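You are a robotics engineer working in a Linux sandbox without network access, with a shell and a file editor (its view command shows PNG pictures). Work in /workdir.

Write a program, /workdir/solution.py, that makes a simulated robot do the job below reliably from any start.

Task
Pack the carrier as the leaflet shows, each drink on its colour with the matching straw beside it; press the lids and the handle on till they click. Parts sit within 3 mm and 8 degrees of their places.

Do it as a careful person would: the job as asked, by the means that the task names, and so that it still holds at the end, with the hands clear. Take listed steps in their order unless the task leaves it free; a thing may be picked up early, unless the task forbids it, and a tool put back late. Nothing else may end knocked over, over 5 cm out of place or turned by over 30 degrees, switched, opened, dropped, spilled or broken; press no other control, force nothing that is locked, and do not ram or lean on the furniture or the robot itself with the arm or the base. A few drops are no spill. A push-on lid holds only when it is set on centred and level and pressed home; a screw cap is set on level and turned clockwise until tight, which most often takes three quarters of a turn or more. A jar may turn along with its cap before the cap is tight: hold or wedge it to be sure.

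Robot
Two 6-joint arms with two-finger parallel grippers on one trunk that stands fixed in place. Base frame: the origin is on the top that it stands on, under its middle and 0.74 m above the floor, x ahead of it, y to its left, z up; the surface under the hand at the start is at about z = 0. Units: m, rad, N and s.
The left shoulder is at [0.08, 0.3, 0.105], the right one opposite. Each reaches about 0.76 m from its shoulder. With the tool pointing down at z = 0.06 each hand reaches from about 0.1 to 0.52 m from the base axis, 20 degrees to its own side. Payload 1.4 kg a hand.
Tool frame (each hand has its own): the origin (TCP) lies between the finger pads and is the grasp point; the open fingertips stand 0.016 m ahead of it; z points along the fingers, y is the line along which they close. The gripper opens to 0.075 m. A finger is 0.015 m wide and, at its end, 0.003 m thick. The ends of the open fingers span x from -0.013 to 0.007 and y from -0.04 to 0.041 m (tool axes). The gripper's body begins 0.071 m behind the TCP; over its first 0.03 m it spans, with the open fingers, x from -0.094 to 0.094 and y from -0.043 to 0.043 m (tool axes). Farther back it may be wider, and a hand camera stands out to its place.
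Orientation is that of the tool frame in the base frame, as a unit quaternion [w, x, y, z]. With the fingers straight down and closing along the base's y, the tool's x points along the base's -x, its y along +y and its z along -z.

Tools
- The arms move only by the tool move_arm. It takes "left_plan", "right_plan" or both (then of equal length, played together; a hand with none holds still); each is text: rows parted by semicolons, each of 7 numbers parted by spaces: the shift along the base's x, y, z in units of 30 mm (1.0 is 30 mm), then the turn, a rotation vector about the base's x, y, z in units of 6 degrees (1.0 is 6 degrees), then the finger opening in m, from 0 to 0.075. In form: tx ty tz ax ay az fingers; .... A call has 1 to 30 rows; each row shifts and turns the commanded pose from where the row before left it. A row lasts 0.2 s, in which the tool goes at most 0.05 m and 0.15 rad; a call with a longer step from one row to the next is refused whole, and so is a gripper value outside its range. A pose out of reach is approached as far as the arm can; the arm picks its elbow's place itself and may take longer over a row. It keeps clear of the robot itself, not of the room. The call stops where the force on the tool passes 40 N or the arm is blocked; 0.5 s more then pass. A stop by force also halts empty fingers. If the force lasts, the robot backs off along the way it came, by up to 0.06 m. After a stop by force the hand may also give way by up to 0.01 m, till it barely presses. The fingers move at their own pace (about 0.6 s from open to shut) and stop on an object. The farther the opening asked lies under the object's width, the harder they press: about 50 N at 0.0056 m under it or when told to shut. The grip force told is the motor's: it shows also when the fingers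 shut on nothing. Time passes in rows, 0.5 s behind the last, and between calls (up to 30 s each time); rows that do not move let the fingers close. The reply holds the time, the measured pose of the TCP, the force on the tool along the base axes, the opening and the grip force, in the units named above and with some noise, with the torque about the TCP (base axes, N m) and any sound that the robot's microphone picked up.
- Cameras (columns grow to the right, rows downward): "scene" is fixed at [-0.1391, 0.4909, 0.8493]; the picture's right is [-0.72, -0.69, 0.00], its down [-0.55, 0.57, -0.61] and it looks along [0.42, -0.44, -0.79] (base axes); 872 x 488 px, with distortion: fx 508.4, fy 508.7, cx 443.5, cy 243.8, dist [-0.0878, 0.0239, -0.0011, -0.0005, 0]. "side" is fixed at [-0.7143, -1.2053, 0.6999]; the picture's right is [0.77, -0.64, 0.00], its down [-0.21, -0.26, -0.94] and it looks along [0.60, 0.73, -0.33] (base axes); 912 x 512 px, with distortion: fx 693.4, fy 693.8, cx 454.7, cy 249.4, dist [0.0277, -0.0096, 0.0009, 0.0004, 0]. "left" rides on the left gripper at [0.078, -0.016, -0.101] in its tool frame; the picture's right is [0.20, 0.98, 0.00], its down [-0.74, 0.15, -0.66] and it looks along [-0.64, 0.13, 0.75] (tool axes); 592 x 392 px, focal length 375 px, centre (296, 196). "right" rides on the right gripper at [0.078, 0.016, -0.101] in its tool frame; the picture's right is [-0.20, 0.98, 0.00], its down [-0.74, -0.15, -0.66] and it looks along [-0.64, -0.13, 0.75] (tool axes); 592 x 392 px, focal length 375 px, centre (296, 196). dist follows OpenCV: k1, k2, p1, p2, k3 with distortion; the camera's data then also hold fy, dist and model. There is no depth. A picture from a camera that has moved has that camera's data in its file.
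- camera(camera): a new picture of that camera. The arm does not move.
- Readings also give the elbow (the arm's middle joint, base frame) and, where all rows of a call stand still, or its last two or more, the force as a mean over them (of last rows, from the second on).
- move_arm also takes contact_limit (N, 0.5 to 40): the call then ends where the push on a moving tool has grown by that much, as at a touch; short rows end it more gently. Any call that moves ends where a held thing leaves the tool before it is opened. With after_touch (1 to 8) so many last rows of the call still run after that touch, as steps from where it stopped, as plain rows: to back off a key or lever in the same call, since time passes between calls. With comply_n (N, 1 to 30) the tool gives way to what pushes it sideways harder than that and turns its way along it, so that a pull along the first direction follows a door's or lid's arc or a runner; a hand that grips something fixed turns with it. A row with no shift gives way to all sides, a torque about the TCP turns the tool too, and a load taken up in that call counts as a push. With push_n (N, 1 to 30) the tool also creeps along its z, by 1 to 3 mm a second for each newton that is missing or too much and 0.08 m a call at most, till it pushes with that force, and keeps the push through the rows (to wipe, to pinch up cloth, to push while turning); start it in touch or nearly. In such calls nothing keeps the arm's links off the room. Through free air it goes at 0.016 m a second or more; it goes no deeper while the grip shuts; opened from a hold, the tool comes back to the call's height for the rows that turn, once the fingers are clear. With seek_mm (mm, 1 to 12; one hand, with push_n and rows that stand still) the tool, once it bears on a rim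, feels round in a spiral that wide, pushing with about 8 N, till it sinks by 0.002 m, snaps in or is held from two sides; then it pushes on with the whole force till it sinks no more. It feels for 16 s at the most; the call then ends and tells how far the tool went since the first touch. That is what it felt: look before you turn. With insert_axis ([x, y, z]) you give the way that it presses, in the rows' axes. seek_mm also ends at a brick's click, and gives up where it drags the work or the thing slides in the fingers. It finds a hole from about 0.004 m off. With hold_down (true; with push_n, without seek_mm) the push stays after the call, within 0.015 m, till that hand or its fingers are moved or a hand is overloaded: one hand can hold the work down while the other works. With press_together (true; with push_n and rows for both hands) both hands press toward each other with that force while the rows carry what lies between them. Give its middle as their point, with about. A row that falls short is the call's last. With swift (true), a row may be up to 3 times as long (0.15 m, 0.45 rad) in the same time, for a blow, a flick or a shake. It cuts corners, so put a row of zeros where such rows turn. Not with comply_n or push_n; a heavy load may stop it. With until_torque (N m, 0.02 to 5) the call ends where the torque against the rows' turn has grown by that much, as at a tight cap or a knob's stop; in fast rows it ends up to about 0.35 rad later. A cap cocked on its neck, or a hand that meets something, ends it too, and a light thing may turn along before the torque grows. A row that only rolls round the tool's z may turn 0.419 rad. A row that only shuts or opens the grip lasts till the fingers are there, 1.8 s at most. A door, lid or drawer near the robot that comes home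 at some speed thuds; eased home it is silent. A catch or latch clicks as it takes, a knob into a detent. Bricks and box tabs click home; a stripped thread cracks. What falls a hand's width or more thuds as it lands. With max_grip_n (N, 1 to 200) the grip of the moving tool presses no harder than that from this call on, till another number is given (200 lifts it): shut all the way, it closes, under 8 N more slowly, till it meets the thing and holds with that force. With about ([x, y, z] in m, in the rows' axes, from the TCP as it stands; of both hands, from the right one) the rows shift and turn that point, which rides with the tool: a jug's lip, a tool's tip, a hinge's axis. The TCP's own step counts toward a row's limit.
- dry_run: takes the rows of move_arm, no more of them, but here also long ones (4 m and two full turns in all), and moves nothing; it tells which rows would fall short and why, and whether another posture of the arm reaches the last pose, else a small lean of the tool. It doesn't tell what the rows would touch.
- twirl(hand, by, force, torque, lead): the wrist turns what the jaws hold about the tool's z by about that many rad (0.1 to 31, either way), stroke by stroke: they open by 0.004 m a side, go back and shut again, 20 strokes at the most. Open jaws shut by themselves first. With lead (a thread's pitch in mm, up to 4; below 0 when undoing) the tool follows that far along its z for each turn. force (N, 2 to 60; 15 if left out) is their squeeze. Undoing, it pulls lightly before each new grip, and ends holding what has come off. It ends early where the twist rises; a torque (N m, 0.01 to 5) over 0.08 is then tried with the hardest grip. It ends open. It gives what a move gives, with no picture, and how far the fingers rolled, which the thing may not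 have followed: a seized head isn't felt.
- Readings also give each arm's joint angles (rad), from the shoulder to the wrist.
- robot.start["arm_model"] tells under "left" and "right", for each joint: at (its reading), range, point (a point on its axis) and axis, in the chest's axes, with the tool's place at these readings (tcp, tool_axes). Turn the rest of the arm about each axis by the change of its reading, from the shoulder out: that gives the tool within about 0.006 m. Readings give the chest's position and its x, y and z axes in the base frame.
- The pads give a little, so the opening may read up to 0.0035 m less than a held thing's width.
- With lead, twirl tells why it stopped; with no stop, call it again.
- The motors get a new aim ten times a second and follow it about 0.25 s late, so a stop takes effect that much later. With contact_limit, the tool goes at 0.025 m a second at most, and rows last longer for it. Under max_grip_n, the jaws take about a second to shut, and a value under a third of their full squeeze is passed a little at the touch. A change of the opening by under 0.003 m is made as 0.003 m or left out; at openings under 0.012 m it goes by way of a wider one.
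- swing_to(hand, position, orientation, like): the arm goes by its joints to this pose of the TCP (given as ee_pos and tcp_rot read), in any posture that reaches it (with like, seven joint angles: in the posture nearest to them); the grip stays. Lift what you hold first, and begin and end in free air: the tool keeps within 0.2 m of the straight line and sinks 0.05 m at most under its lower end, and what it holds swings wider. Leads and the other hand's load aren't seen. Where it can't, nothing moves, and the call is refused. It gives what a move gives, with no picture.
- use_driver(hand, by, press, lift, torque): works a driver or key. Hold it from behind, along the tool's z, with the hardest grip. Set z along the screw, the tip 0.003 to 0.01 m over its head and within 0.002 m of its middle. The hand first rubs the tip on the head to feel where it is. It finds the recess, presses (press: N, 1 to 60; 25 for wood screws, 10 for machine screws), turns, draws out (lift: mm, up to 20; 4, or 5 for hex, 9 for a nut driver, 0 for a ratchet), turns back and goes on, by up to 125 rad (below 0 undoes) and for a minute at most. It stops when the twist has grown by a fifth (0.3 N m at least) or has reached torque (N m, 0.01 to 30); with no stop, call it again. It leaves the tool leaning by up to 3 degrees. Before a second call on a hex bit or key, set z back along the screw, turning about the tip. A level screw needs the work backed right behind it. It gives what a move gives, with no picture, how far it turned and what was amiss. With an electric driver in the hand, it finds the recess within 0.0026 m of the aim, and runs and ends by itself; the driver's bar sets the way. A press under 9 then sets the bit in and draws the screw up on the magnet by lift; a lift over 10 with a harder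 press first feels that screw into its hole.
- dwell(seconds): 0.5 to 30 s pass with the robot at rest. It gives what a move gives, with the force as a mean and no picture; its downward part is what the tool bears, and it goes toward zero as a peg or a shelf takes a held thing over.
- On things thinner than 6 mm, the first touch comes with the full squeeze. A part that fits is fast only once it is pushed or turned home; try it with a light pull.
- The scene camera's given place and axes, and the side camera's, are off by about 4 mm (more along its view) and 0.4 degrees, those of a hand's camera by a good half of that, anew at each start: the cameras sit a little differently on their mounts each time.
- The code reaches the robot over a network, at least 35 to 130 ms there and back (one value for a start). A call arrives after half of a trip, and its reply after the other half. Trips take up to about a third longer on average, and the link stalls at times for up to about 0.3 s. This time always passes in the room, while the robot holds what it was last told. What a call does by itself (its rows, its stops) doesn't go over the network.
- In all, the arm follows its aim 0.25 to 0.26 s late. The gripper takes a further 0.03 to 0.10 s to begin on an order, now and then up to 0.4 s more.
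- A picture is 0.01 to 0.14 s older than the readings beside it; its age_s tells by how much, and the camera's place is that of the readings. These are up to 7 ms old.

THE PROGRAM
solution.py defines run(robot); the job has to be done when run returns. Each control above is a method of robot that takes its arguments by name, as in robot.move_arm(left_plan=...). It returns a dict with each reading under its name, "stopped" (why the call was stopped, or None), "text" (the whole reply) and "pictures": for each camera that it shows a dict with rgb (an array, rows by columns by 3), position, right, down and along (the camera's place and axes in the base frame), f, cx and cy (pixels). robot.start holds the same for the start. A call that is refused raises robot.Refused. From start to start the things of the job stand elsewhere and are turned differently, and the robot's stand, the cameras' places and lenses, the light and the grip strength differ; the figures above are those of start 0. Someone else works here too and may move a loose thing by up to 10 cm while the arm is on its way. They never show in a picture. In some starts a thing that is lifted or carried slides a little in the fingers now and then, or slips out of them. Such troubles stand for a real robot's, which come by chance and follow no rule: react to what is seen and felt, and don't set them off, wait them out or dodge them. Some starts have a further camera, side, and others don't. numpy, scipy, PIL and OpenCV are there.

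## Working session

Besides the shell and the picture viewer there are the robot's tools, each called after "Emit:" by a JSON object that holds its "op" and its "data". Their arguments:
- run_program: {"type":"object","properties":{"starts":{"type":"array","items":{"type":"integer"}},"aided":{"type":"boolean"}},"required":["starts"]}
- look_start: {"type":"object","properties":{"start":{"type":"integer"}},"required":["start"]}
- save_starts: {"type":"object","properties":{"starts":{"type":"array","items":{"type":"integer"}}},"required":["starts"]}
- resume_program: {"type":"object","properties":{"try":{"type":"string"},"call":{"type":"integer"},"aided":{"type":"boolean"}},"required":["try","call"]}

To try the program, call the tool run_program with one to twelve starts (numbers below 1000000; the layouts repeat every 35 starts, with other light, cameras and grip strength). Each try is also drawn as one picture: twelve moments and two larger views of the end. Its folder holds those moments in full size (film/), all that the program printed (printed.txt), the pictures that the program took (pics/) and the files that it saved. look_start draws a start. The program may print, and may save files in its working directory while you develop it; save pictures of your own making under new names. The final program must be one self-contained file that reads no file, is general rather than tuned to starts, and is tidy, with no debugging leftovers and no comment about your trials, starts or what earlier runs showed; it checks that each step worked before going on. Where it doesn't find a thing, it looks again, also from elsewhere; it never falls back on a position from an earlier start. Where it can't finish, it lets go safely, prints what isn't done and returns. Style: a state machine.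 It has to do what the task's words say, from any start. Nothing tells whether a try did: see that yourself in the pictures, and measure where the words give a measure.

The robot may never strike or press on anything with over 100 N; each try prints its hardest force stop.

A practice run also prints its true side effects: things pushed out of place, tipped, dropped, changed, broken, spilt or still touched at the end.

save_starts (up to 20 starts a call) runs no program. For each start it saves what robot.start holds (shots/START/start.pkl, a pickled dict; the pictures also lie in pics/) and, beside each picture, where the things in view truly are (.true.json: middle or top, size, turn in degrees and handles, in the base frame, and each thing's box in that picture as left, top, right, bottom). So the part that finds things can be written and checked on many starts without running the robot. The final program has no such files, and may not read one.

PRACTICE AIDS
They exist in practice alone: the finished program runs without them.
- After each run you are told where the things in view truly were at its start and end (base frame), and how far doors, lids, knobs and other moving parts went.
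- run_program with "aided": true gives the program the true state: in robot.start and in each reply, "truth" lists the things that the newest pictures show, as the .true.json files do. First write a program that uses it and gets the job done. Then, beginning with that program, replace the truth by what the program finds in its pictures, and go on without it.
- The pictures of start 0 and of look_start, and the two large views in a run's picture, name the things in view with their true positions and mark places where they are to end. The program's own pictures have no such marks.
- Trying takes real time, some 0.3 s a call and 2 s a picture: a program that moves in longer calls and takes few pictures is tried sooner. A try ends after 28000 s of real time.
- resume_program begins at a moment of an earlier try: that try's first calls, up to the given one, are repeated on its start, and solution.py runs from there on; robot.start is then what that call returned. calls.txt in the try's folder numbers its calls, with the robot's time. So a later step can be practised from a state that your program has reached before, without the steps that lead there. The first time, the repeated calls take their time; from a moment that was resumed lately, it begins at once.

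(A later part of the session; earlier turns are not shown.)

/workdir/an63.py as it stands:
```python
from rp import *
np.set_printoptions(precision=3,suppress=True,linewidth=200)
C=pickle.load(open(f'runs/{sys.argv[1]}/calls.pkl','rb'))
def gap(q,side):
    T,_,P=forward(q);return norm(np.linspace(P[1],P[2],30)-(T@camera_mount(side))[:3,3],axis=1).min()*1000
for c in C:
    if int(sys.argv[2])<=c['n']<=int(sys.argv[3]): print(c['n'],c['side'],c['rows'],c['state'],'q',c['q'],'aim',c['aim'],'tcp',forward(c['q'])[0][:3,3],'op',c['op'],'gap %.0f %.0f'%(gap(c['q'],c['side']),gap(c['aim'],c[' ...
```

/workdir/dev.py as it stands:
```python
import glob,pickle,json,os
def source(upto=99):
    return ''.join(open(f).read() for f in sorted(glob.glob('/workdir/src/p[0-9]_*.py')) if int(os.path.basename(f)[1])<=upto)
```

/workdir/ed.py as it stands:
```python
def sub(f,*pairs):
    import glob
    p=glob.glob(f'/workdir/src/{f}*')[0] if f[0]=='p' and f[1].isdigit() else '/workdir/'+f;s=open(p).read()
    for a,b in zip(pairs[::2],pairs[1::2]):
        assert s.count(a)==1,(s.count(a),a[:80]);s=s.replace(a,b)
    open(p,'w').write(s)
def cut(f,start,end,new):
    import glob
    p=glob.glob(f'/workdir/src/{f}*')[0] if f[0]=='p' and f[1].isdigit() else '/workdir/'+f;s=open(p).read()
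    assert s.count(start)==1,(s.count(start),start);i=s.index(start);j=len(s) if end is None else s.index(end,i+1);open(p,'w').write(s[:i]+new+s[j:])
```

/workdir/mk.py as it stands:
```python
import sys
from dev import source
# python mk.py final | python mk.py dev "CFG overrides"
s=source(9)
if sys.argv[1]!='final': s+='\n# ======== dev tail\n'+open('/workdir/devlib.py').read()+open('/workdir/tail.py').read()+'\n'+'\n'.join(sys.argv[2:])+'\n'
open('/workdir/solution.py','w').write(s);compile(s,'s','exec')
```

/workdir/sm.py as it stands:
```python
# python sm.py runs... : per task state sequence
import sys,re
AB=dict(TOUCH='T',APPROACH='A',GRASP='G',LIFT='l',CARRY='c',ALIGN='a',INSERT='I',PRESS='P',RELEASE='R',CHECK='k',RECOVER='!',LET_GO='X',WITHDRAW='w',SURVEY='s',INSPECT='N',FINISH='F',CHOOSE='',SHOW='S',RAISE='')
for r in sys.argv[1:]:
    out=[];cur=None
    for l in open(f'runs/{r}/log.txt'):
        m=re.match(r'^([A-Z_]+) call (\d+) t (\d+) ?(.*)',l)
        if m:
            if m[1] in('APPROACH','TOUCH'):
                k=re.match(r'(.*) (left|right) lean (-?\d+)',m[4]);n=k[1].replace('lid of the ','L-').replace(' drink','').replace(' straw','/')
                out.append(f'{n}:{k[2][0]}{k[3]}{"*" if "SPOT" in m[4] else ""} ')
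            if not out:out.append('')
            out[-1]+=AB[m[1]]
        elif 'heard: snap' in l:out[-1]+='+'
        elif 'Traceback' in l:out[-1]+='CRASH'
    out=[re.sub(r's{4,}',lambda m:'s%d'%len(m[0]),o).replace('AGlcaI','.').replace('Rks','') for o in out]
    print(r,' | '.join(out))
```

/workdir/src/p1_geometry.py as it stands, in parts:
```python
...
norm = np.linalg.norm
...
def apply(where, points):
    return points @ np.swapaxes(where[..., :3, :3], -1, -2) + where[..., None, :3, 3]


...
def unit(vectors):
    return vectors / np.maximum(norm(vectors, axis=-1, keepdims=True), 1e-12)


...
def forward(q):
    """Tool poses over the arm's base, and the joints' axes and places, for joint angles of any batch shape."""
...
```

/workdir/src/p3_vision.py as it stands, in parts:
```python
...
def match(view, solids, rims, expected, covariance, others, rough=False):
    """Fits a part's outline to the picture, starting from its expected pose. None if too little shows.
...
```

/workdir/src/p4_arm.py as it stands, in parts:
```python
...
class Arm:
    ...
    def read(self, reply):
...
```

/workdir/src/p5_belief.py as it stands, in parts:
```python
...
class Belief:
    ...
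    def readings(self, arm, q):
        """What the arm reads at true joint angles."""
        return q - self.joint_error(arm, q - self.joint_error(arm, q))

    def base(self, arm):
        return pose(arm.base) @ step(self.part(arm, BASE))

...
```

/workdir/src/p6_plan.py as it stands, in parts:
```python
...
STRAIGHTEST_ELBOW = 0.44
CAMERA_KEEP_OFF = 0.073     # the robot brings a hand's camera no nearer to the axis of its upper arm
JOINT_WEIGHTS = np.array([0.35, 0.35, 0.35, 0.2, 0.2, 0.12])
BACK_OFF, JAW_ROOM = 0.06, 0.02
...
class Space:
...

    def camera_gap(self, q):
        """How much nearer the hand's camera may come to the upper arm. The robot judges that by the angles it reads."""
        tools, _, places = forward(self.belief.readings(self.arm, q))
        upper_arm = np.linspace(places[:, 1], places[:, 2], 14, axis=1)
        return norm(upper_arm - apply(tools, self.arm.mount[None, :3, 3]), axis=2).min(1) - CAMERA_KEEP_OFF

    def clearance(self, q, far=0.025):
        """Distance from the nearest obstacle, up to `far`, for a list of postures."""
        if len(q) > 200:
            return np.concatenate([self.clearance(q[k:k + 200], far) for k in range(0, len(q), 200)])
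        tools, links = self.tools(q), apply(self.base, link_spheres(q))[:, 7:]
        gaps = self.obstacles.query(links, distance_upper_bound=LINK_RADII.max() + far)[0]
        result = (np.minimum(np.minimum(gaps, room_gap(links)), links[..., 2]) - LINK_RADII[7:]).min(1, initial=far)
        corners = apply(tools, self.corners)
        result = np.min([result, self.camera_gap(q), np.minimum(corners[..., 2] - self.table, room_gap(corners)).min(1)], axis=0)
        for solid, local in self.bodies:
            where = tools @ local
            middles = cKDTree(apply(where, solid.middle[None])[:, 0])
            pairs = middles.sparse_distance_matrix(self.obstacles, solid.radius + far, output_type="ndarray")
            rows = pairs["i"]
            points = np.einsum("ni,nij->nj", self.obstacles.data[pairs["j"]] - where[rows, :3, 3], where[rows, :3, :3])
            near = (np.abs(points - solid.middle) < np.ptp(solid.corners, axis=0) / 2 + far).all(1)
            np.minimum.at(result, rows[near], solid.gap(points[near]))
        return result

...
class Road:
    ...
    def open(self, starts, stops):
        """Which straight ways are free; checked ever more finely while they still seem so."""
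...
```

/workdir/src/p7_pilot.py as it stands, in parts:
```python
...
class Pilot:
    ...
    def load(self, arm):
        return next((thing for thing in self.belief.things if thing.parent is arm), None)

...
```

```bash
cd /workdir && python sm.py 023_start60; grep -v "^     " runs/023_start60/log.txt | grep -v "^   send\|^  look\|^  settle" | cut -c1-200 | head -60; OMP_NUM_THREADS=1 python an63.py 023_start60 259 330 | grep right | cut -c1-200
```

```text
023_start60 !s | L-yellow:r15 A!s | L-yellow:r15 A!s | L-pink:r15 A!s | L-pink:r15 A!s | L-pink:r15 A!s | L-yellow:r15 A!s | L-yellow:r15 A!s | L-yellow:r7 .waIwaIwaIP+ | L-pink:r15 .waIwaIwaIP+ | bottle:l15 A
resume
RECOVER call 259 t 0 lid of the yellow drink right lean 15 grip (0, 0, 28)  op 59.0
   TEXT None ["right hand out of reach, approached as far as the arm can: row 1 (row 1: the arm would meet the robot's body; short by 0.004 m and 0.017 rad)"]
   TEXT None ["right hand out of reach, approached as far as the arm can: row 1 (row 1: the arm would meet the robot's body; short by 0.005 m and 0.017 rad)"]
SURVEY call 264 t 405 lid of the yellow drink right lean 15 grip (0, 0, 28)  op 69.0
CHOOSE call 264 t 405 lid of the yellow drink right lean 15 grip (0, 0, 28)  op 69.0
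APPROACH call 264 t 405 lid of the yellow drink right lean 15 grip (0, 0, 28)  op 69.0
   TEXT None ["right hand out of reach, approached as far as the arm can: row 1 (row 1: the arm would meet the robot's body; short by 0.004 m and 0.035 rad)"]
SETBACK the right arm fell short
RECOVER call 267 t 408 lid of the yellow drink right lean 15 grip (0, 0, 28)  op 59.0
   TEXT None ["right hand out of reach, approached as far as the arm can: row 1 (row 1: the arm would meet the robot's body; short by 0.004 m and 0.017 rad)"]
   TEXT None ["right hand out of reach, approached as far as the arm can: row 1 (row 1: the arm would meet the robot's body; short by 0.005 m and 0.017 rad)"]
SURVEY call 272 t 413 lid of the yellow drink right lean 15 grip (0, 0, 28)  op 69.0
CHOOSE call 272 t 413 lid of the yellow drink right lean 15 grip (0, 0, 28)  op 69.0
APPROACH call 272 t 413 lid of the yellow drink right lean 15 grip (0, 0, 28)  op 69.0
   TEXT None ["right hand out of reach, approached as far as the arm can: row 1 (row 1: the arm would meet the robot's body; short by 0.005 m and 0.035 rad)"]
SETBACK the right arm fell short
RECOVER call 275 t 416 lid of the yellow drink right lean 15 grip (0, 0, 28)  op 59.0
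   TEXT None ["right hand out of reach, approached as far as the arm can: row 1 (row 1: the arm would meet the robot's body; short by 0.005 m and 0.017 rad)"]
   TEXT None ["right hand out of reach, approached as far as the arm can: row 1 (row 1: the arm would meet the robot's body; short by 0.005 m and 0.017 rad)"]
SURVEY call 280 t 420 lid of the yellow drink right lean 15 grip (0, 0, 28)  op 69.0
CHOOSE call 280 t 420 lid of the yellow drink right lean 15 grip (0, 0, 28)  op 69.0
APPROACH call 280 t 420 lid of the pink drink right lean 15 grip (0, 0, 28)  op 69.0
   TEXT None ["right hand out of reach, approached as far as the arm can: row 1 (row 1: the arm would meet the robot's body; short by 0.005 m and 0.035 rad)"]
SETBACK the right arm fell short
RECOVER call 283 t 423 lid of the pink drink right lean 15 grip (0, 0, 28)  op 59.0
   TEXT None ["right hand out of reach, approached as far as the arm can: row 1 (row 1: the arm would meet the robot's body; short by 0.005 m and 0.017 rad)"]
   TEXT None ["right hand out of reach, approached as far as the arm can: row 1 (row 1: the arm would meet the robot's body; short by 0.005 m and 0.017 rad)"]
SURVEY call 288 t 427 lid of the pink drink right lean 15 grip (0, 0, 28)  op 69.0
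CHOOSE call 288 t 427 lid of the pink drink right lean 15 grip (0, 0, 28)  op 69.0
APPROACH call 288 t 427 lid of the pink drink right lean 15 grip (0, 0, 28)  op 69.0
   TEXT None ["right hand out of reach, approached as far as the arm can: row 1 (row 1: the arm would meet the robot's body; short by 0.004 m and 0.035 rad)"]
SETBACK the right arm fell short
RECOVER call 291 t 430 lid of the pink drink right lean 15 grip (0, 0, 28)  op 59.0
   TEXT None ["right hand out of reach, approached as far as the arm can: row 1 (row 1: the arm would meet the robot's body; short by 0.004 m and 0.017 rad)"]
   TEXT None ["right hand out of reach, approached as far as the arm can: row 1 (row 1: the arm would meet the robot's body; short by 0.005 m and 0.017 rad)"]
SURVEY call 296 t 434 lid of the pink drink right lean 15 grip (0, 0, 28)  op 69.0
CHOOSE call 296 t 434 lid of the pink drink right lean 15 grip (0, 0, 28)  op 69.0
APPROACH call 296 t 434 lid of the pink drink right lean 15 grip (0, 0, 28)  op 69.0
   TEXT None ["right hand out of reach, approached as far as the arm can: row 1 (row 1: the arm would meet the robot's body; short by 0.005 m and 0.035 rad)"]
SETBACK the right arm fell short
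RECOVER call 299 t 439 lid of the pink drink right lean 15 grip (0, 0, 28)  op 59.0
   TEXT None ["right hand out of reach, approached as far as the arm can: row 1 (row 1: the arm would meet the robot's body; short by 0.004 m and 0.017 rad)"]
   TEXT None ["right hand out of reach, approached as far as the arm can: row 1 (row 1: the arm would meet the robot's body; short by 0.006 m and 0.017 rad)"]
SURVEY call 304 t 443 lid of the pink drink right lean 15 grip (0, 0, 28)  op 69.0
CHOOSE call 304 t 443 lid of the pink drink right lean 15 grip (0, 0, 28)  op 69.0
APPROACH call 304 t 443 lid of the yellow drink right lean 15 grip (0, 0, 28)  op 69.0
   TEXT None ["right hand out of reach, approached as far as the arm can: row 1 (row 1: the arm would meet the robot's body; short by 0.005 m and 0.035 rad)"]
SETBACK the right arm fell short
RECOVER call 307 t 446 lid of the yellow drink right lean 15 grip (0, 0, 28)  op 59.0
   TEXT None ["right hand out of reach, approached as far as the arm can: row 1 (row 1: the arm would meet the robot's body; short by 0.005 m and 0.017 rad)"]
   TEXT None ["right hand out of reach, approached as far as the arm can: row 1 (row 1: the arm would meet the robot's body; short by 0.005 m and 0.017 rad)"]
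SURVEY call 312 t 450 lid of the yellow drink right lean 15 grip (0, 0, 28)  op 69.0
CHOOSE call 312 t 450 lid of the yellow drink right lean 15 grip (0, 0, 28)  op 69.0
APPROACH call 312 t 450 lid of the yellow drink right lean 15 grip (0, 0, 28)  op 69.0
   TEXT None ["right hand out of reach, approached as far as the arm can: row 1 (row 1: the arm would meet the robot's body; short by 0.005 m and 0.035 rad)"]
SETBACK the right arm fell short
RECOVER call 315 t 453 lid of the yellow drink right lean 15 grip (0, 0, 28)  op 59.0
   TEXT None ["right hand out of reach, approached as far as the arm can: row 1 (row 1: the arm would meet the robot's body; short by 0.005 m and 0.017 rad)"]
   TEXT None ["right hand out of reach, approached as far as the arm can: row 1 (row 1: the arm would meet the robot's body; short by 0.005 m and 0.017 rad)"]
261 right 1 RECOVER q [ 0.055 -0.384  2.422  0.84  -0.018  0.023] aim [ 0.055 -0.385  2.422  0.841 -0.018  0.023] tcp [ 0.187  0.008 -0.055] op 0.059 gap 71 72
262 right 1 RECOVER q [ 0.056 -0.384  2.422  0.84  -0.017  0.023] aim [ 0.055 -0.385  2.422  0.841 -0.018  0.023] tcp [ 0.187  0.009 -0.055] op 0.069 gap 72 72
264 right 12 RECOVER q [ 0.055 -0.395  2.422  0.841 -0.018  0.023] aim [ 0.055 -0.394  2.422  0.841 -0.018  0.023] tcp [ 0.187  0.008 -0.054] op 0.069 gap 71 71
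265 right 1 APPROACH q [ 0.055 -0.395  2.422  0.841 -0.018  0.023] aim [ 0.055 -0.394  2.422  0.841 -0.018  0.023] tcp [ 0.187  0.008 -0.054] op 0.059 gap 71 71
267 right 8 APPROACH q [ 0.054 -0.395  2.422  0.841 -0.018  0.019] aim [ 0.053 -0.395  2.422  0.841 -0.018  0.019] tcp [ 0.187  0.008 -0.054] op 0.059 gap 71 71
269 right 1 RECOVER q [ 0.054 -0.395  2.422  0.841 -0.018  0.019] aim [ 0.053 -0.395  2.422  0.841 -0.018  0.019] tcp [ 0.187  0.008 -0.054] op 0.059 gap 71 71
270 right 1 RECOVER q [ 0.055 -0.395  2.422  0.841 -0.018  0.019] aim [ 0.053 -0.395  2.422  0.841 -0.018  0.019] tcp [ 0.187  0.008 -0.054] op 0.069 gap 71 71
272 right 12 RECOVER q [ 0.054 -0.395  2.422  0.841 -0.018  0.019] aim [ 0.053 -0.395  2.422  0.841 -0.018  0.019] tcp [ 0.187  0.008 -0.054] op 0.069 gap 71 71
273 right 1 APPROACH q [ 0.055 -0.395  2.422  0.841 -0.018  0.019] aim [ 0.053 -0.395  2.422  0.841 -0.018  0.019] tcp [ 0.187  0.008 -0.054] op 0.059 gap 71 71
275 right 8 APPROACH q [ 0.054 -0.395  2.422  0.841 -0.017  0.017] aim [ 0.054 -0.395  2.422  0.841 -0.018  0.017] tcp [ 0.187  0.008 -0.054] op 0.059 gap 71 71
277 right 1 RECOVER q [ 0.054 -0.395  2.422  0.841 -0.017  0.017] aim [ 0.053 -0.395  2.422  0.841 -0.018  0.017] tcp [ 0.187  0.008 -0.054] op 0.059 gap 71 71
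278 right 1 RECOVER q [ 0.055 -0.395  2.422  0.841 -0.018  0.017] aim [ 0.053 -0.395  2.422  0.841 -0.018  0.017] tcp [ 0.187  0.008 -0.054] op 0.069 gap 71 71
280 right 12 RECOVER q [ 0.054 -0.395  2.422  0.841 -0.017  0.017] aim [ 0.053 -0.395  2.422  0.841 -0.018  0.017] tcp [ 0.187  0.008 -0.054] op 0.069 gap 71 71
281 right 1 APPROACH q [ 0.055 -0.395  2.422  0.841 -0.018  0.017] aim [ 0.053 -0.395  2.422  0.841 -0.018  0.017] tcp [ 0.187  0.008 -0.054] op 0.059 gap 71 71
283 right 8 APPROACH q [ 0.054 -0.395  2.422  0.841 -0.018  0.017] aim [ 0.053 -0.395  2.422  0.841 -0.018  0.017] tcp [ 0.187  0.008 -0.054] op 0.059 gap 71 71
285 right 1 RECOVER q [ 0.054 -0.394  2.422  0.84  -0.017  0.017] aim [ 0.053 -0.394  2.422  0.84  -0.018  0.017] tcp [ 0.187  0.008 -0.054] op 0.059 gap 71 71
286 right 1 RECOVER q [ 0.054 -0.394  2.422  0.84  -0.017  0.017] aim [ 0.053 -0.394  2.422  0.84  -0.018  0.017] tcp [ 0.187  0.008 -0.054] op 0.069 gap 71 71
288 right 12 RECOVER q [ 0.054 -0.394  2.422  0.84  -0.017  0.017] aim [ 0.056 -0.394  2.422  0.84  -0.018  0.017] tcp [ 0.187  0.008 -0.054] op 0.069 gap 71 71
289 right 1 APPROACH q [ 0.055 -0.394  2.422  0.84  -0.018  0.017] aim [ 0.056 -0.394  2.422  0.84  -0.018  0.017] tcp [ 0.187  0.008 -0.054] op 0.059 gap 71 71
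291 right 8 APPROACH q [ 0.054 -0.394  2.422  0.84  -0.017  0.016] aim [ 0.054 -0.394  2.422  0.84  -0.018  0.016] tcp [ 0.187  0.008 -0.054] op 0.059 gap 71 71
293 right 1 RECOVER q [ 0.054 -0.394  2.422  0.84  -0.017  0.016] aim [ 0.054 -0.394  2.422  0.84  -0.017  0.016] tcp [ 0.187  0.008 -0.054] op 0.059 gap 71 71
294 right 1 RECOVER q [ 0.054 -0.394  2.422  0.84  -0.017  0.016] aim [ 0.054 -0.394  2.422  0.84  -0.017  0.016] tcp [ 0.187  0.008 -0.054] op 0.069 gap 71 71
296 right 12 RECOVER q [ 0.055 -0.394  2.422  0.84  -0.018  0.017] aim [ 0.055 -0.394  2.422  0.84  -0.018  0.016] tcp [ 0.187  0.008 -0.054] op 0.069 gap 71 71
297 right 1 APPROACH q [ 0.056 -0.394  2.422  0.84  -0.018  0.016] aim [ 0.055 -0.394  2.422  0.84  -0.018  0.016] tcp [ 0.187  0.008 -0.054] op 0.059 gap 71 71
299 right 8 APPROACH q [ 0.055 -0.394  2.422  0.84  -0.018  0.016] aim [ 0.054 -0.394  2.422  0.84  -0.017  0.016] tcp [ 0.187  0.008 -0.054] op 0.059 gap 71 71
301 right 1 RECOVER q [ 0.055 -0.394  2.422  0.84  -0.018  0.016] aim [ 0.055 -0.394  2.422  0.84  -0.018  0.016] tcp [ 0.187  0.008 -0.054] op 0.059 gap 71 71
302 right 1 RECOVER q [ 0.055 -0.394  2.422  0.84  -0.018  0.016] aim [ 0.055 -0.394  2.422  0.84  -0.018  0.016] tcp [ 0.187  0.008 -0.054] op 0.069 gap 71 71
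304 right 12 RECOVER q [ 0.056 -0.394  2.422  0.84  -0.018  0.016] aim [ 0.055 -0.394  2.422  0.84  -0.018  0.016] tcp [ 0.187  0.008 -0.054] op 0.069 gap 71 71
305 right 1 APPROACH q [ 0.056 -0.394  2.422  0.84  -0.018  0.016] aim [ 0.055 -0.394  2.422  0.84  -0.018  0.016] tcp [ 0.187  0.008 -0.054] op 0.059 gap 71 71
307 right 8 APPROACH q [ 0.054 -0.394  2.422  0.84  -0.017  0.016] aim [ 0.054 -0.394  2.422  0.84  -0.017  0.016] tcp [ 0.187  0.008 -0.054] op 0.059 gap 71 71
309 right 1 RECOVER q [ 0.054 -0.394  2.422  0.84  -0.017  0.016] aim [ 0.054 -0.394  2.422  0.84  -0.017  0.016] tcp [ 0.187  0.008 -0.054] op 0.059 gap 71 71
310 right 1 RECOVER q [ 0.055 -0.394  2.422  0.84  -0.018  0.016] aim [ 0.054 -0.394  2.422  0.84  -0.017  0.016] tcp [ 0.187  0.008 -0.054] op 0.069 gap 71 71
312 right 12 RECOVER q [ 0.056 -0.394  2.422  0.84  -0.018  0.016] aim [ 0.055 -0.394  2.422  0.84  -0.018  0.016] tcp [ 0.187  0.008 -0.054] op 0.069 gap 71 71
313 right 1 APPROACH q [ 0.056 -0.394  2.422  0.84  -0.018  0.016] aim [ 0.055 -0.394  2.422  0.84  -0.018  0.016] tcp [ 0.187  0.008 -0.054] op 0.059 gap 71 71
315 right 8 APPROACH q [ 0.054 -0.394  2.422  0.84  -0.017  0.016] aim [ 0.054 -0.394  2.422  0.84  -0.017  0.016] tcp [ 0.187  0.008 -0.054] op 0.059 gap 71 71
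317 right 1 RECOVER q [ 0.054 -0.394  2.422  0.84  -0.017  0.016] aim [ 0.054 -0.394  2.422  0.84  -0.017  0.016] tcp [ 0.187  0.008 -0.054] op 0.059 gap 71 71
318 right 1 RECOVER q [ 0.055 -0.394  2.422  0.84  -0.018  0.016] aim [ 0.054 -0.394  2.422  0.84  -0.017  0.016] tcp [ 0.187  0.008 -0.054] op 0.069 gap 71 71
320 right 12 RECOVER q [ 0.056 -0.394  2.422  0.84  -0.018  0.016] aim [ 0.055 -0.394  2.422  0.84  -0.018  0.016] tcp [ 0.187  0.008 -0.054] op 0.069 gap 71 71
321 right 1 APPROACH q [ 0.056 -0.394  2.422  0.84  -0.018  0.016] aim [ 0.055 -0.394  2.422  0.84  -0.018  0.016] tcp [ 0.187  0.008 -0.054] op 0.059 gap 71 71
322 right 3 APPROACH q [ 0.023 -0.3    2.194  1.067 -0.018 -0.014] aim [ 0.019 -0.286  2.177  1.086 -0.018 -0.024] tcp [ 0.193  0.001 -0.013] op 0.059 gap 97 98
324 right 7 APPROACH q [ 0.024 -0.262  2.291  0.947 -0.017 -0.012] aim [ 0.027 -0.252  2.297  0.935 -0.018 -0.009] tcp [ 0.194  0.001 -0.044] op 0.059 gap 90 90
326 right 8 APPROACH q [ 0.024 -0.212  2.368  0.814 -0.017 -0.014] aim [ 0.027 -0.199  2.38   0.799 -0.018 -0.009] tcp [ 0.2    0.001 -0.072] op 0.059 gap 87 87
328 right 1 GRASP q [ 0.028 -0.209  2.368  0.793 -0.017 -0.014] aim [ 0.03  -0.199  2.38   0.776 -0.018 -0.005] tcp [ 0.205  0.002 -0.072] op 0.059 gap 91 90
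329 right 1 GRASP q [ 0.028 -0.209  2.368  0.79  -0.017 -0.014] aim [ 0.033 -0.199  2.38   0.776 -0.018 -0.001] tcp [ 0.205  0.002 -0.072] op 0.059 gap 91 90
330 right 1 GRASP q [ 0.034 -0.207  2.368  0.79  -0.018 -0.009] aim [ 0.036 -0.199  2.38   0.776 -0.018  0.003] tcp [ 0.205  0.004 -0.072] op 0.059 gap 91 90
```

```bash
cd /workdir && cat > an64.py <<'E'
from rp import *
import re
np.set_printoptions(precision=3,suppress=True,linewidth=200)
def rad(q):
    _,_,P=forward(q);return (P[...,4,:]*unit(P[...,1,:])).sum(-1)*1000
out=[]
for r in sorted(glob.glob('runs/0*/calls.pkl')):
    run=r.split('/')[1]
    if int(run[:3])<15:continue
    C=pickle.load(open(r,'rb'));L=open(f'runs/{run}/log.txt').read().split('\n');ns=set()
    for i,l in enumerate(L):
        if "out of reach" in l and 'body' not in l:
            for m in L[i+1:i+4]:
                k=re.match(r'[A-Z_]+ call (\d+)',m)
                if k:ns.add(int(k[1]));break
    for c in C:
        m=rad(np.linspace(c['q0'],c['q'],20)).min()
        if c['n'] in ns:print('SHORT',run,c['n'],c['side'],c['q0'],c['q'],'%.0f'%m)
        out.append((m,run,c['n'],c['state'],np.abs(c['q']-c['aim']).max()))
out.sort();print(len(out),[sum(o[0]<k for o in out) for k in(0,10,20,30,40,50,60,80)])
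for o in out[:25]:print('%.0f'%o[0],*o[1:4],'%.3f'%o[4])
print([o for o in out if o[3] in('GRASP','INSERT')][:3])
E
OMP_NUM_THREADS=1 timeout 500 python an64.py
```

```text
SHORT 020_start9 222 left [-1.493 -0.929  2.023  1.216  0.057 -1.902] [-0.96  -1.093  1.996  1.248  0.089 -1.733] 3
SHORT 021_start54 474 left [-1.448 -0.993  2.585  0.409  0.657  0.899] [-0.929 -1.233  2.181  0.585  0.852  0.827] 9
SHORT 022_start60 388 left [-1.659 -1.073  2.356  1.211  0.705 -1.77 ] [-1.607 -1.203  2.183  1.172  0.811 -1.705] 6
20382 [np.int64(18), np.int64(29), np.int64(30), np.int64(39), np.int64(48), np.int64(66), np.int64(79), np.int64(166)]
-53 023_start60 445 ALIGN 0.022
-53 023_start60 446 ALIGN 0.020
-43 022_start60 383 ALIGN 0.048
-43 022_start60 384 ALIGN 0.034
-29 019_start35 22 APPROACH 0.019
-29 019_start35 23 APPROACH 0.024
-28 022_start60 391 CARRY 0.028
-28 022_start60 392 CARRY 0.022
-23 023_start60 454 ALIGN 0.019
-23 023_start60 455 ALIGN 0.020
-12 023_start60 426 ALIGN 0.112
-12 023_start60 427 ALIGN 0.016
-9 023_start60 457 ALIGN 0.101
-9 023_start60 458 ALIGN 0.022
-8 020_start4 801 SURVEY 0.043
-8 020_start4 802 SURVEY 0.020
-8 023_start60 429 ALIGN 0.027
-8 023_start60 430 ALIGN 0.026
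3 020_start9 222 SURVEY 0.024
3 020_start9 226 SURVEY 0.010
3 020_start0 180 SURVEY 0.224
3 020_start0 182 SURVEY 0.042
6 022_start60 388 ALIGN 0.010
6 023_start60 442 ALIGN 0.063
6 023_start60 443 ALIGN 0.015
[(np.float64(76.3954019219541), '021_start55', 427, 'INSERT', np.float64(0.023167878399556363)), (np.float64(87.16642690150367), '021_start55', 403, 'INSERT', np.float64(0.039585181228613875)), (np.float64(88.19111945681635), '021_start55', 428, 'INSERT', np.float64(0.022019363041009377))]
```

```bash
cd /workdir && cat > e18.py <<'E'
from ed import *
sub('p6',"CAMERA_KEEP_OFF = 0.073     # the robot brings a hand's camera no nearer to the axis of its upper arm\n","CAMERA_KEEP_OFF, WRIST_KEEP_OFF = 0.078, 0.025      # from the axes of the upper arm and of the base\n",
'self.camera_gap(q)','self.own_gap(q)')
cut('p6','    def camera_gap(self, q):','    def clearance(','''    def own_gap(self, q):
        """Distance from the postures in which the robot falls short: the hand's camera at the upper arm, or the wrist over the base."""
        tools, _, places = forward(self.belief.readings(self.arm, q))
        shoulder, elbow, swivel = places[:, 1], places[:, 2], places[:, 4]
        camera = norm(np.linspace(shoulder, elbow, 14, axis=1) - apply(tools, self.arm.mount[None, :3, 3]), axis=2).min(1)
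        return np.minimum(camera - CAMERA_KEEP_OFF, (swivel * unit(shoulder)).sum(1) - WRIST_KEEP_OFF)

''')
E
python e18.py && cp tplan_out.txt tplan_old.txt && (OMP_NUM_THREADS=1 timeout 560 python tplan.py $(seq 0 13) 15 16 17 > tplan_a.txt 2>&1 & OMP_NUM_THREADS=1 timeout 560 python tplan.py $(seq 18 34) 49 > tplan_b.txt 2>&1; wait) ; cat tplan_a.txt tplan_b.txt > tplan_out.txt; diff <(sed 's/ [0-9]*s$//' tplan_old.txt) <(sed 's/ [0-9]*s$//' tplan_out.txt); grep -c NONE tplan_out.txt; grep -v "^     " runs/023_start60/log.txt | sed -n '/call 330/,$p' | grep "^[A-Z]\|look\|settle" | cut -c1-210 | head -70
```

```text
0
```

```bash
cd /workdir && grep -v "^     " runs/023_start60/log.txt | sed -n '/^GRASP/,$p' | grep "^[A-Z]\|look\|settle\|send" | cut -c1-200 | head -90
```

```text
GRASP call 326 t 466 lid of the yellow drink right lean 7 grip (0, 0, 28)  op 59.0
  look 72 right 0.3s part lid 4 seen 1 true [ 265. -295.   14.] tilt 0 yaw -90.0 err-vs-host [-0.2  0.2 -0.7] missing [] unknown 0
  settle 3 steps [ 6.   3.1 -0.6] [ 0.2  0.7 -0.3] -> [-0.1  0.8 -0. ] [ 0.   1.8 -0.5] 1.1
LIFT call 331 t 470 lid of the yellow drink right lean 7 grip (0, 0, 28)  op 39.8
   send 7 tcp [ 259.9 -297.8   53.1] lag [ -2.5 -15.7 -18.7  14.    0.1  -6.1] F [ 0.6  1.4 -3.8] op 39.8
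  look 73 right 0.4s part lid 4 seen 1 true [ 260. -298.   37.] tilt 0 yaw -91.0 err-vs-host [-1.   0.2 -0.6] | off [ -94.2 -293.1  -60.6] tilt 0.1 doubt [0.8 0.6 1.4] missing [] unknown 0
CARRY call 333 t 472 lid of the yellow drink right lean 7 grip (0, 0, 28)  op 39.8
ALIGN call 335 t 479 lid of the yellow drink right lean 7 grip (0, 0, 28)  op 39.8
  look 74 right 0.6s part lid 4 seen 1 true [268.   3. 121.] tilt 1 yaw -29.0 err-vs-host [-0.  -0.1 -1.1] | off [-1.6 -6.9 23.3] tilt 0.4 doubt [0.6 0.4 0.7] missing [] unknown 0
  look 75 right 0.5s part lid 4 seen 1 true [265.  -1. 103.] tilt 1 yaw -29.0 err-vs-host [-0.1 -0.1 -0.6] | off [ -6.  -10.1   5.8] tilt 1.2 doubt [0.5 0.3 0.6] missing [] unknown 0
  settle 5 steps [ 3.  11.6  5.2] [ 2.  -1.3  0.2] -> [ 0.  -0.5  0.4] [-0.1 -0.6 -1.1] 0.8
INSERT call 343 t 485 lid of the yellow drink right lean 7 grip (0, 0, 28)  op 39.8
   send 7 tcp [267.9   8.8 120.3] lag [  5.2  16.9 -10.8   9.1   6.2  -6.6] F [-3.9 -5.1 -2.7] op 39.8
  look 76 right 0.6s part lid 4 seen 1 true [267.   9. 104.] tilt 1 yaw -28.0 err-vs-host [-0.3  0.4 -0.8] | off [-1.3 -0.2  6.7] tilt 0.4 doubt [0.5 0.3 0.6] missing [] unknown 0
WITHDRAW call 345 t 487 lid of the yellow drink right lean 7 grip (0, 0, 28)  op 39.8
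   send 3 tcp [265.2   4.7 128.8] lag [ -4.4  -8.3 -15.7   9.9   6.1  -5.9] F [-1.9 -1.  -2.7] op 39.8
ALIGN call 346 t 489 lid of the yellow drink right lean 7 grip (0, 0, 28)  op 39.8
  look 77 right 0.6s part lid 4 seen 1 true [264.   5. 113.] tilt 0 yaw -28.0 err-vs-host [ 0.1  0.6 -1. ] | off [-5.1 -3.2 15.5] tilt 0.7 doubt [0.7 0.5 0.6] missing [] unknown 0
  look 78 right 0.6s part lid 4 seen 1 true [265.   5. 114.] tilt 2 yaw -28.0 err-vs-host [-0.   0.9 -1.1] | off [-3.8 -3.  16.4] tilt 1.7 doubt [0.6 0.4 0.6] missing [] unknown 0
  look 79 left 0.6s part lid 4 seen 1 true [265.   5. 113.] tilt 2 yaw -28.0 err-vs-host [-0.1  0.8 -0. ] | off [-3.8 -3.  16.4] tilt 1.7 doubt [0.4 0.4 0.4] missing [] unknown 0
  settle 9 steps [ 2.8  4.  -5.4] [-0.3  0.5 -1. ] -> [ 0.7 -0.2 -0.3] [-0.1 -0.   1.6] 1.0
INSERT call 361 t 510 lid of the yellow drink right lean 7 grip (0, 0, 28)  op 39.8
   send 7 tcp [267.5   8.  118.8] lag [ 1.6 31.5 -7.6  6.6 -4.4 -4. ] F [-2.7 -4.6  0.4] op 39.8
  look 80 right 0.6s part lid 4 seen 1 true [266.   8. 103.] tilt 1 yaw -31.0 err-vs-host [ 0.1  0.8 -1.1] | off [-2.2 -0.6  5.4] tilt 0.2 doubt [0.4 0.3 0.4] missing [] unknown 0
WITHDRAW call 363 t 512 lid of the yellow drink right lean 7 grip (0, 0, 28)  op 39.8
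   send 6 tcp [266.1   6.1 130. ] lag [ 1.5  3.8 -9.3  7.2 -3.5 -3.6] F [-3.5 -4.8 -3.2] op 39.8
ALIGN call 364 t 514 lid of the yellow drink right lean 7 grip (0, 0, 28)  op 39.8
  look 81 right 0.6s part lid 4 seen 1 true [265.   6. 114.] tilt 0 yaw -31.0 err-vs-host [-0.4  0.7 -1. ] | off [-4.2 -2.5 16.4] tilt 0.7 doubt [0.6 0.5 0.4] missing [] unknown 0
  look 82 right 0.5s part lid 4 seen 1 true [265.   7. 108.] tilt 1 yaw -29.0 err-vs-host [ 0.1  0.6 -0.4] | off [-3.4 -1.4 11. ] tilt 0.5 doubt [0.5 0.4 0.4] missing [] unknown 0
  look 83 left 0.5s part lid 4 seen 1 true [265.   7. 109.] tilt 1 yaw -29.0 err-vs-host [ 0.   0.5 -1.2] | off [-3.5 -1.5 11.2] tilt 0.5 doubt [0.4 0.4 0.3] missing [] unknown 0
  settle 2 steps [ 2.2  1.2 -0.2] [ 0.5 -0.4  0.1] -> [ 0.  -0.3  0.2] [-0.  -0.  -0.6] 0.4
INSERT call 375 t 534 lid of the yellow drink right lean 7 grip (0, 0, 28)  op 39.8
   send 7 tcp [267.8   8.3 118.1] lag [ 0.8 30.  12.8 -9.5  6.5 -4.4] F [-2.5 -3.8  3.2] op 39.8
  look 84 right 0.5s part lid 4 seen 1 true [267.   9. 102.] tilt 1 yaw -28.0 err-vs-host [-0.1  0.1 -0.7] | off [-1.2 -0.5  4.8] tilt 0.6 doubt [0.3 0.3 0.3] missing [] unknown 0
WITHDRAW call 377 t 536 lid of the yellow drink right lean 7 grip (0, 0, 28)  op 39.8
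   send 6 tcp [266.8   5.8 129.3] lag [  1.3   5.3 -13.8   6.8   5.6  -2.4] F [-2.6 -5.6 -2.9] op 39.8
ALIGN call 378 t 538 lid of the yellow drink right lean 7 grip (0, 0, 28)  op 39.8
  look 85 right 0.5s part lid 4 seen 1 true [265.   6. 113.] tilt 0 yaw -28.0 err-vs-host [-0.   0.5 -1.1] | off [-3.9 -2.6 15.4] tilt 0.4 doubt [0.5 0.5 0.4] missing [] unknown 0
  look 86 right 0.5s part lid 4 seen 1 true [266.   9. 108.] tilt 2 yaw -29.0 err-vs-host [ 0.2 -0.1 -1.2] | off [-1.9 -0.5 10.3] tilt 0.9 doubt [0.4 0.4 0.4] missing [] unknown 0
  look 87 left 0.6s part lid 4 seen 1 true [266.   8. 108.] tilt 2 yaw -29.0 err-vs-host [ 0.1  0.8 -1.1] | off [-2.  -0.5 10.3] tilt 1.0 doubt [0.4 0.4 0.3] missing [] unknown 0
  settle 1 steps [ 1.7 -0.3  0.7] [ 0.3  0.  -0.5] -> [-0.   0.2  0.3] [ 0.1  0.2 -1.3] 0.3
INSERT call 388 t 556 lid of the yellow drink right lean 7 grip (0, 0, 28)  op 39.8
   send 7 tcp [268.3   8.8 114.1] lag [ 0.1 19.5 10.6 -4.4  3.  -5.3] F [-2.  -1.6  3.4] op 39.8
  look 88 right 0.5s part lid 4 seen 1 true [267.   9.  98.] tilt 1 yaw -27.0 err-vs-host [ 0.4 -0.6 -0.6] | off [-0.7 -0.4  0.8] tilt 0.3 doubt [0.3 0.3 0.3] missing [] unknown 0
PRESS call 390 t 558 lid of the yellow drink right lean 7 grip (0, 0, 28)  op 39.8
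   send 3 tcp [267.7   9.1 113.3] lag [-1.2 51.9 34.7 -8.2  5.  -3.1] F [-1.7 -2.6  8.1] op 39.8
   send 3 tcp [269.4   7.9 112.6] lag [ 2.5 68.3 45.4 -8.6  4.1 -3. ] F [-2.5 -2.2 12. ] op 39.8
   send 3 tcp [268.3   8.8 112.1] lag [  0.4  84.2  58.3 -10.1   5.3  -2.9] F [-0.2 -0.9 16.9] op 39.8
   send 3 tcp [268.1   9.1 110.8] lag [ 0.5 98.8 69.  -9.9  5.2 -4.8] F [ 0.2  0.4 21.2] op 39.8
   send 3 tcp [267.6   7.8 108.9] lag [  0.8 115.7  74.5 -10.5   6.2  -4.7] F [-0.2 -0.1 24.9] op 39.8
   send 6 tcp [270.1   8.7 112.9] lag [-0.4 -5.6 20.5 -5.6  4.6 -5.1] F [3.3 4.2 4.5] op 39.8
RELEASE call 396 t 566 lid of the yellow drink right lean 7 grip (0, 0, 28)  op 39.8
   send 1 tcp [268.6   7.7 111.4] lag [-1.4 -5.  13.3 -5.3  4.1 -5.2] F [1.3 3.7 4. ] op 52.0
   send 11 tcp [263.9  -2.7 171.3] lag [ -4.   18.4 -15.7   9.5   3.6  -5.8] F [-3.8 -5.  -4.5] op 51.7
CHECK call 398 t 570 lid of the yellow drink right lean 7 grip (0, 0, 28)  op 51.7
  look 89 right 0.5s part lid 4 seen 1 true [268.  10.  97.] tilt 0 yaw -27.0 err-vs-host [-0.  -0.1 -0.5] | off [-0.1 -0.1 -0. ] tilt 0.1 doubt [0.4 0.4 0.3] missing [] unknown 0
SURVEY call 399 t 570 lid of the yellow drink right lean 7 grip (0, 0, 28)  op 51.7
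CHOOSE call 399 t 570 lid of the yellow drink right lean 7 grip (0, 0, 28)  op 51.7
APPROACH call 399 t 570 lid of the pink drink right lean 15 grip (0, 0, 28)  op 51.7
  look 90 right 0.3s part lid 3 seen 1 true [ 360. -295.   14.] tilt 0 yaw -90.0 err-vs-host [-0.5 -0.1 -0.6] missing [] unknown 0
  look 91 right 0.3s part lid 3 seen 1 true [ 360. -295.   14.] tilt 0 yaw -90.0 err-vs-host [-0.5 -0.1 -0.6] missing [] unknown 0
GRASP call 405 t 582 lid of the pink drink right lean 15 grip (0, 0, 28)  op 58.7
  look 92 right 0.2s part lid 3 seen 1 true [ 360. -295.   14.] tilt 0 yaw -90.0 err-vs-host [-0.4 -0.1 -0.6] missing [] unknown 0
  settle 1 steps [ 2.6  0.6 -0. ] [ 0.2  0.1 -0.4] -> [-0.6 -0.2  0.5] [ 0.1  0.5 -0.3] 0.5
LIFT call 408 t 585 lid of the pink drink right lean 15 grip (0, 0, 28)  op 39.8
   send 7 tcp [ 358.7 -293.9   52.4] lag [ -0.9 -25.3 -15.5  11.    6.9   1.1] F [-0.2  0.1 -3.8] op 39.8
  look 93 right 0.3s part lid 3 seen 1 true [ 357. -295.   35.] tilt 0 yaw -90.0 err-vs-host [-1.1  0.5  0.3] | off [   0.2 -403.6  -61.8] tilt 0.7 doubt [0.8 0.5 1.2] missing [] unknown 0
CARRY call 410 t 587 lid of the pink drink right lean 15 grip (0, 0, 28)  op 39.8
ALIGN call 413 t 595 lid of the pink drink right lean 15 grip (0, 0, 28)  op 39.8
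  look 94 right 0.6s part lid 3 seen 1 true [244.  90. 117.] tilt 0 yaw -14.0 err-vs-host [-0.1  0.4 -1.2] | off [ 0.2 -2.9 19.2] tilt 0.4 doubt [0.6 0.3 0.6] missing [] unknown 0
  look 95 right 0.5s part lid 3 seen 1 true [243.  89. 107.] tilt 1 yaw -14.0 err-vs-host [-0.3  0.6 -0.3] | off [-1.1 -3.2 10.1] tilt 0.4 doubt [0.6 0.3 0.6] missing [] unknown 0
  settle 3 steps [0.1 3.5 0.9] [ 0.6 -0.2  0.1] -> [ 0.5 -0.4  0.2] [-0.5 -0.6 -0.5] 1.0
INSERT call 419 t 601 lid of the pink drink right lean 15 grip (0, 0, 28)  op 39.8
   send 7 tcp [243.   93.7 118.8] lag [  2.8  30.4  12.1 -10.5   5.   -4.4] F [-0.1 -0.9  4.5] op 39.8
  look 96 right 0.5s part lid 3 seen 1 true [242.  93. 103.] tilt 1 yaw -13.0 err-vs-host [-0.7  0.4 -1. ] | off [-1.4  1.   5.5] tilt 0.8 doubt [0.5 0.3 0.5] missing [] unknown 0
WITHDRAW call 421 t 603 lid of the pink drink right lean 15 grip (0, 0, 28)  op 39.8
   send 6 tcp [243.2  91.7 134.1] lag [  3.7  16.6 -11.7   8.1   4.5  -4.3] F [-3.2 -7.1 -3.9] op 39.8
ALIGN call 422 t 606 lid of the pink drink right lean 15 grip (0, 0, 28)  op 39.8
  look 97 right 0.5s part lid 3 seen 1 true [241.  91. 118.] tilt 1 yaw -13.0 err-vs-host [-0.5  0.9 -1.6] | off [-2.6 -0.4 19.9] tilt 0.9 doubt [0.7 0.5 0.6] missing [] unknown 0
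  look 98 right 0.6s part lid 3 seen 1 true [243.  90. 108.] tilt 1 yaw -13.0 err-vs-host [-0.4  0.5 -1.2] | off [-1.  -2.5 10.3] tilt 0.5 doubt [0.6 0.4 0.5] missing [] unknown 0
  look 99 left 0.6s part lid 3 seen 1 true [243.  90. 108.] tilt 1 yaw -14.0 err-vs-host [-0.5  0.2 -0.9] | off [-1.1 -2.7 10.5] tilt 0.6 doubt [0.4 0.3 0.4] missing [] unknown 0
  settle 5 steps [0.3 3.  0.5] [ 0.5  0.  -0.2] -> [ 0.2  0.5 -0.4] [-0.3 -0.4  1.8] 0.8
INSERT call 435 t 626 lid of the pink drink right lean 15 grip (0, 0, 28)  op 39.8
   send 7 tcp [243.8  92.7 118.7] lag [ 1.8 28.8 -2.   3.  -3.2 -1.5] F [-2.7 -7.9 -0.5] op 39.8
  look 100 right 0.6s part lid 3 seen 1 true [242.  92. 103.] tilt 1 yaw -15.0 err-vs-host [ 0.6  0.4 -1.3] | off [-1.5 -0.3  5.1] tilt 0.2 doubt [0.4 0.3 0.4] missing [] unknown 0
WITHDRAW call 437 t 628 lid of the pink drink right lean 15 grip (0, 0, 28)  op 39.8
   send 6 tcp [243.6  90.9 133.2] lag [  1.6  16.1 -14.4  10.7  -2.2  -0.7] F [-2.7 -7.5 -3.1] op 39.8
ALIGN call 438 t 631 lid of the pink drink right lean 15 grip (0, 0, 28)  op 39.8
  look 101 right 0.6s part lid 3 seen 1 true [242.  90. 117.] tilt 1 yaw -15.0 err-vs-host [-0.9  0.1 -1.3] | off [-2.3 -1.5 19.1] tilt 0.2 doubt [0.6 0.5 0.4] missing [] unknown 0
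  look 102 right 0.6s part lid 3 seen 1 true [242.  90. 107.] tilt 1 yaw -14.0 err-vs-host [-0.2 -0.2 -0.6] | off [-1.6 -1.9  9.9] tilt 0.6 doubt [0.5 0.4 0.4] missing [] unknown 0
```

```bash
cd /workdir && cat > an65.py <<'E'
import re,glob,numpy as np,sys
np.set_printoptions(precision=1,suppress=True,linewidth=200)
rows={}
for f in sorted(glob.glob('runs/0*/log.txt')):
    run=f.split('/')[1]
    if int(run[:3])<17 or run[:3]=='020':continue
    L=open(f).read().split('\n');pend=[];st='';
    for i,l in enumerate(L):
        m=re.match(r'([A-Z_]+) call \d+ t \d+ (.*) (left|right) lean (-?\d+)',l)
        if m:
            if st=='INSERT' and pend:pend[-1]['ok']=m[1]!='WITHDRAW'
            st,task,side,lean=m[1],m[2],m[3],int(m[4]);first=True
            if st=='APPROACH':pend=[]
            continue
        m=re.match(r'  look .* true \[(.*?)\] .*err-vs-host \[(.*?)\] \| off \[(.*?)\]',l)
        if m and first:
            first=False;p=np.array(m[1].split(),float)
            if st=='INSERT':pend.append(dict(p=p,off=np.array(m[3].split(),float),ok=None))
            if st=='CHECK':
                kind='lid' if 'lid' in task else task.split()[-1]
                out=p[:2]-[60,300 if side=='left' else -300];out/=np.linalg.norm(out);tan=np.array([-out[1],out[0]])*(1 if side=='right' else -1)
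                for e in pend:
                    d=e['p']-p;rows.setdefault((kind,side,e['ok']),[]).append([d[:2]@out,d[:2]@tan,d[2],np.linalg.norm(e['off'][:2]),lean])
                pend=[]
for k in sorted(rows,key=str):
    R=np.array(rows[k]);print(k,len(R),'mean',R.mean(0),'sd',R.std(0))
    if k[2] is False and k[0] in('lid','straw'):print(R[:,:2].T)
E
python an65.py
```

```text
('bottle', 'left', True) 34 mean [ 0.2 -0.1  0.   0.8  5.3] sd [ 0.5  0.5  0.   0.4 12.7]
('drink', 'left', True) 140 mean [ 0.1 -0.   0.   1.3  9.8] sd [0.3 0.3 0.  0.4 5.2]
('handle', 'left', False) 7 mean [ 0.3 -0.1  9.7  4.2 68. ] sd [0.5 0.7 1.7 1.3 0. ]
('handle', 'left', True) 10 mean [ 0.2  0.1  0.   0.9 68. ] sd [0.4 0.4 0.  0.4 0. ]
('handle', 'right', True) 25 mean [-0.1 -0.1  0.7  0.7 39. ] sd [ 0.5  0.6  0.5  0.5 12.2]
('lid', 'left', False) 13 mean [ 0.1  0.3  5.8  2.  15.5] sd [2.  1.  0.8 0.7 1.9]
[[-0.1 -2.9  1.  -1.9  2.2 -2.7  1.9  1.9 -2.2  3.3  1.2  0.  -0.5]
 [-1.   0.6 -0.   0.5  0.4  1.2 -1.2 -1.2 -0.   1.6  0.7  0.   2.2]]
('lid', 'left', True) 95 mean [ 0.   0.1  1.1  0.5 16.3] sd [0.7 0.6 0.4 0.3 4.6]
('lid', 'right', False) 16 mean [-0.4  0.9  6.1  2.  17. ] sd [1.7 1.5 0.5 1.  5.7]
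[[ 4.2  2.   1.4  0.6 -0.1 -0.9 -1.4 -1.5 -1.8 -2.2 -1.4 -2.8 -1.4  0.5 -0.4 -0.4]
 [-0.2 -2.2 -0.   0.8  3.6  3.   0.2  3.8  1.3  0.1  0.3  0.5  0.3  1.3  0.9  0.9]]
('lid', 'right', True) 45 mean [-0.1  0.2  1.   0.7 19.1] sd [0.6 0.6 0.2 0.4 5.3]
('pack', 'left', True) 34 mean [-0.1  0.   0.   0.8 18.3] sd [0.3 0.2 0.  0.3 3.5]
('straw', 'left', False) 20 mean [ 5.7 -0.4 32.8 10.  44.7] sd [4.1 1.5 8.6 4.  4.5]
[[ 1.  -2.1  1.  -2.   9.3 12.   6.   7.1  9.2  4.   6.2  3.1  5.2  4.  12.6  6.8  5.2 10.2  9.2  7. ]
 [ 0.   2.9  0.  -0.1 -4.4  1.4  0.2  0.1 -0.6  0.6 -1.1 -0.5 -1.2  0.6 -3.1 -1.8 -1.5 -0.5  0.2  1.3]]
('straw', 'left', True) 57 mean [-0.1  0.1  0.2  1.  42. ] sd [0.7 0.6 1.1 0.7 6.8]
('straw', 'right', False) 21 mean [ 3.3  0.1 35.9  3.5 40.4] sd [2.3 0.9 0.6 1.9 9. ]
[[ 1.4  2.8  0.  -0.9  5.3  3.2  3.2  7.3  6.3  6.6  3.9 -1.4  5.   3.5  3.6  3.4  3.5  3.7  0.   3.6  5.7]
 [ 0.3  0.3  0.   2.  -0.6 -0.2 -0.2 -0.1 -0.4 -1.3  1.   0.1  0.1 -0.7  1.9 -1.1 -0.8  1.6  0.   0.6 -0.1]]
('straw', 'right', True) 79 mean [-0.2 -0.2  0.   0.9 28.5] sd [ 0.7  0.4  0.2  0.5 15.5]
```

```bash
cd /workdir && python mk.py dev "MAX_REC=25" && rm -rf runs/00* runs/01[0-4]_*
```

```text
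(no output)
```

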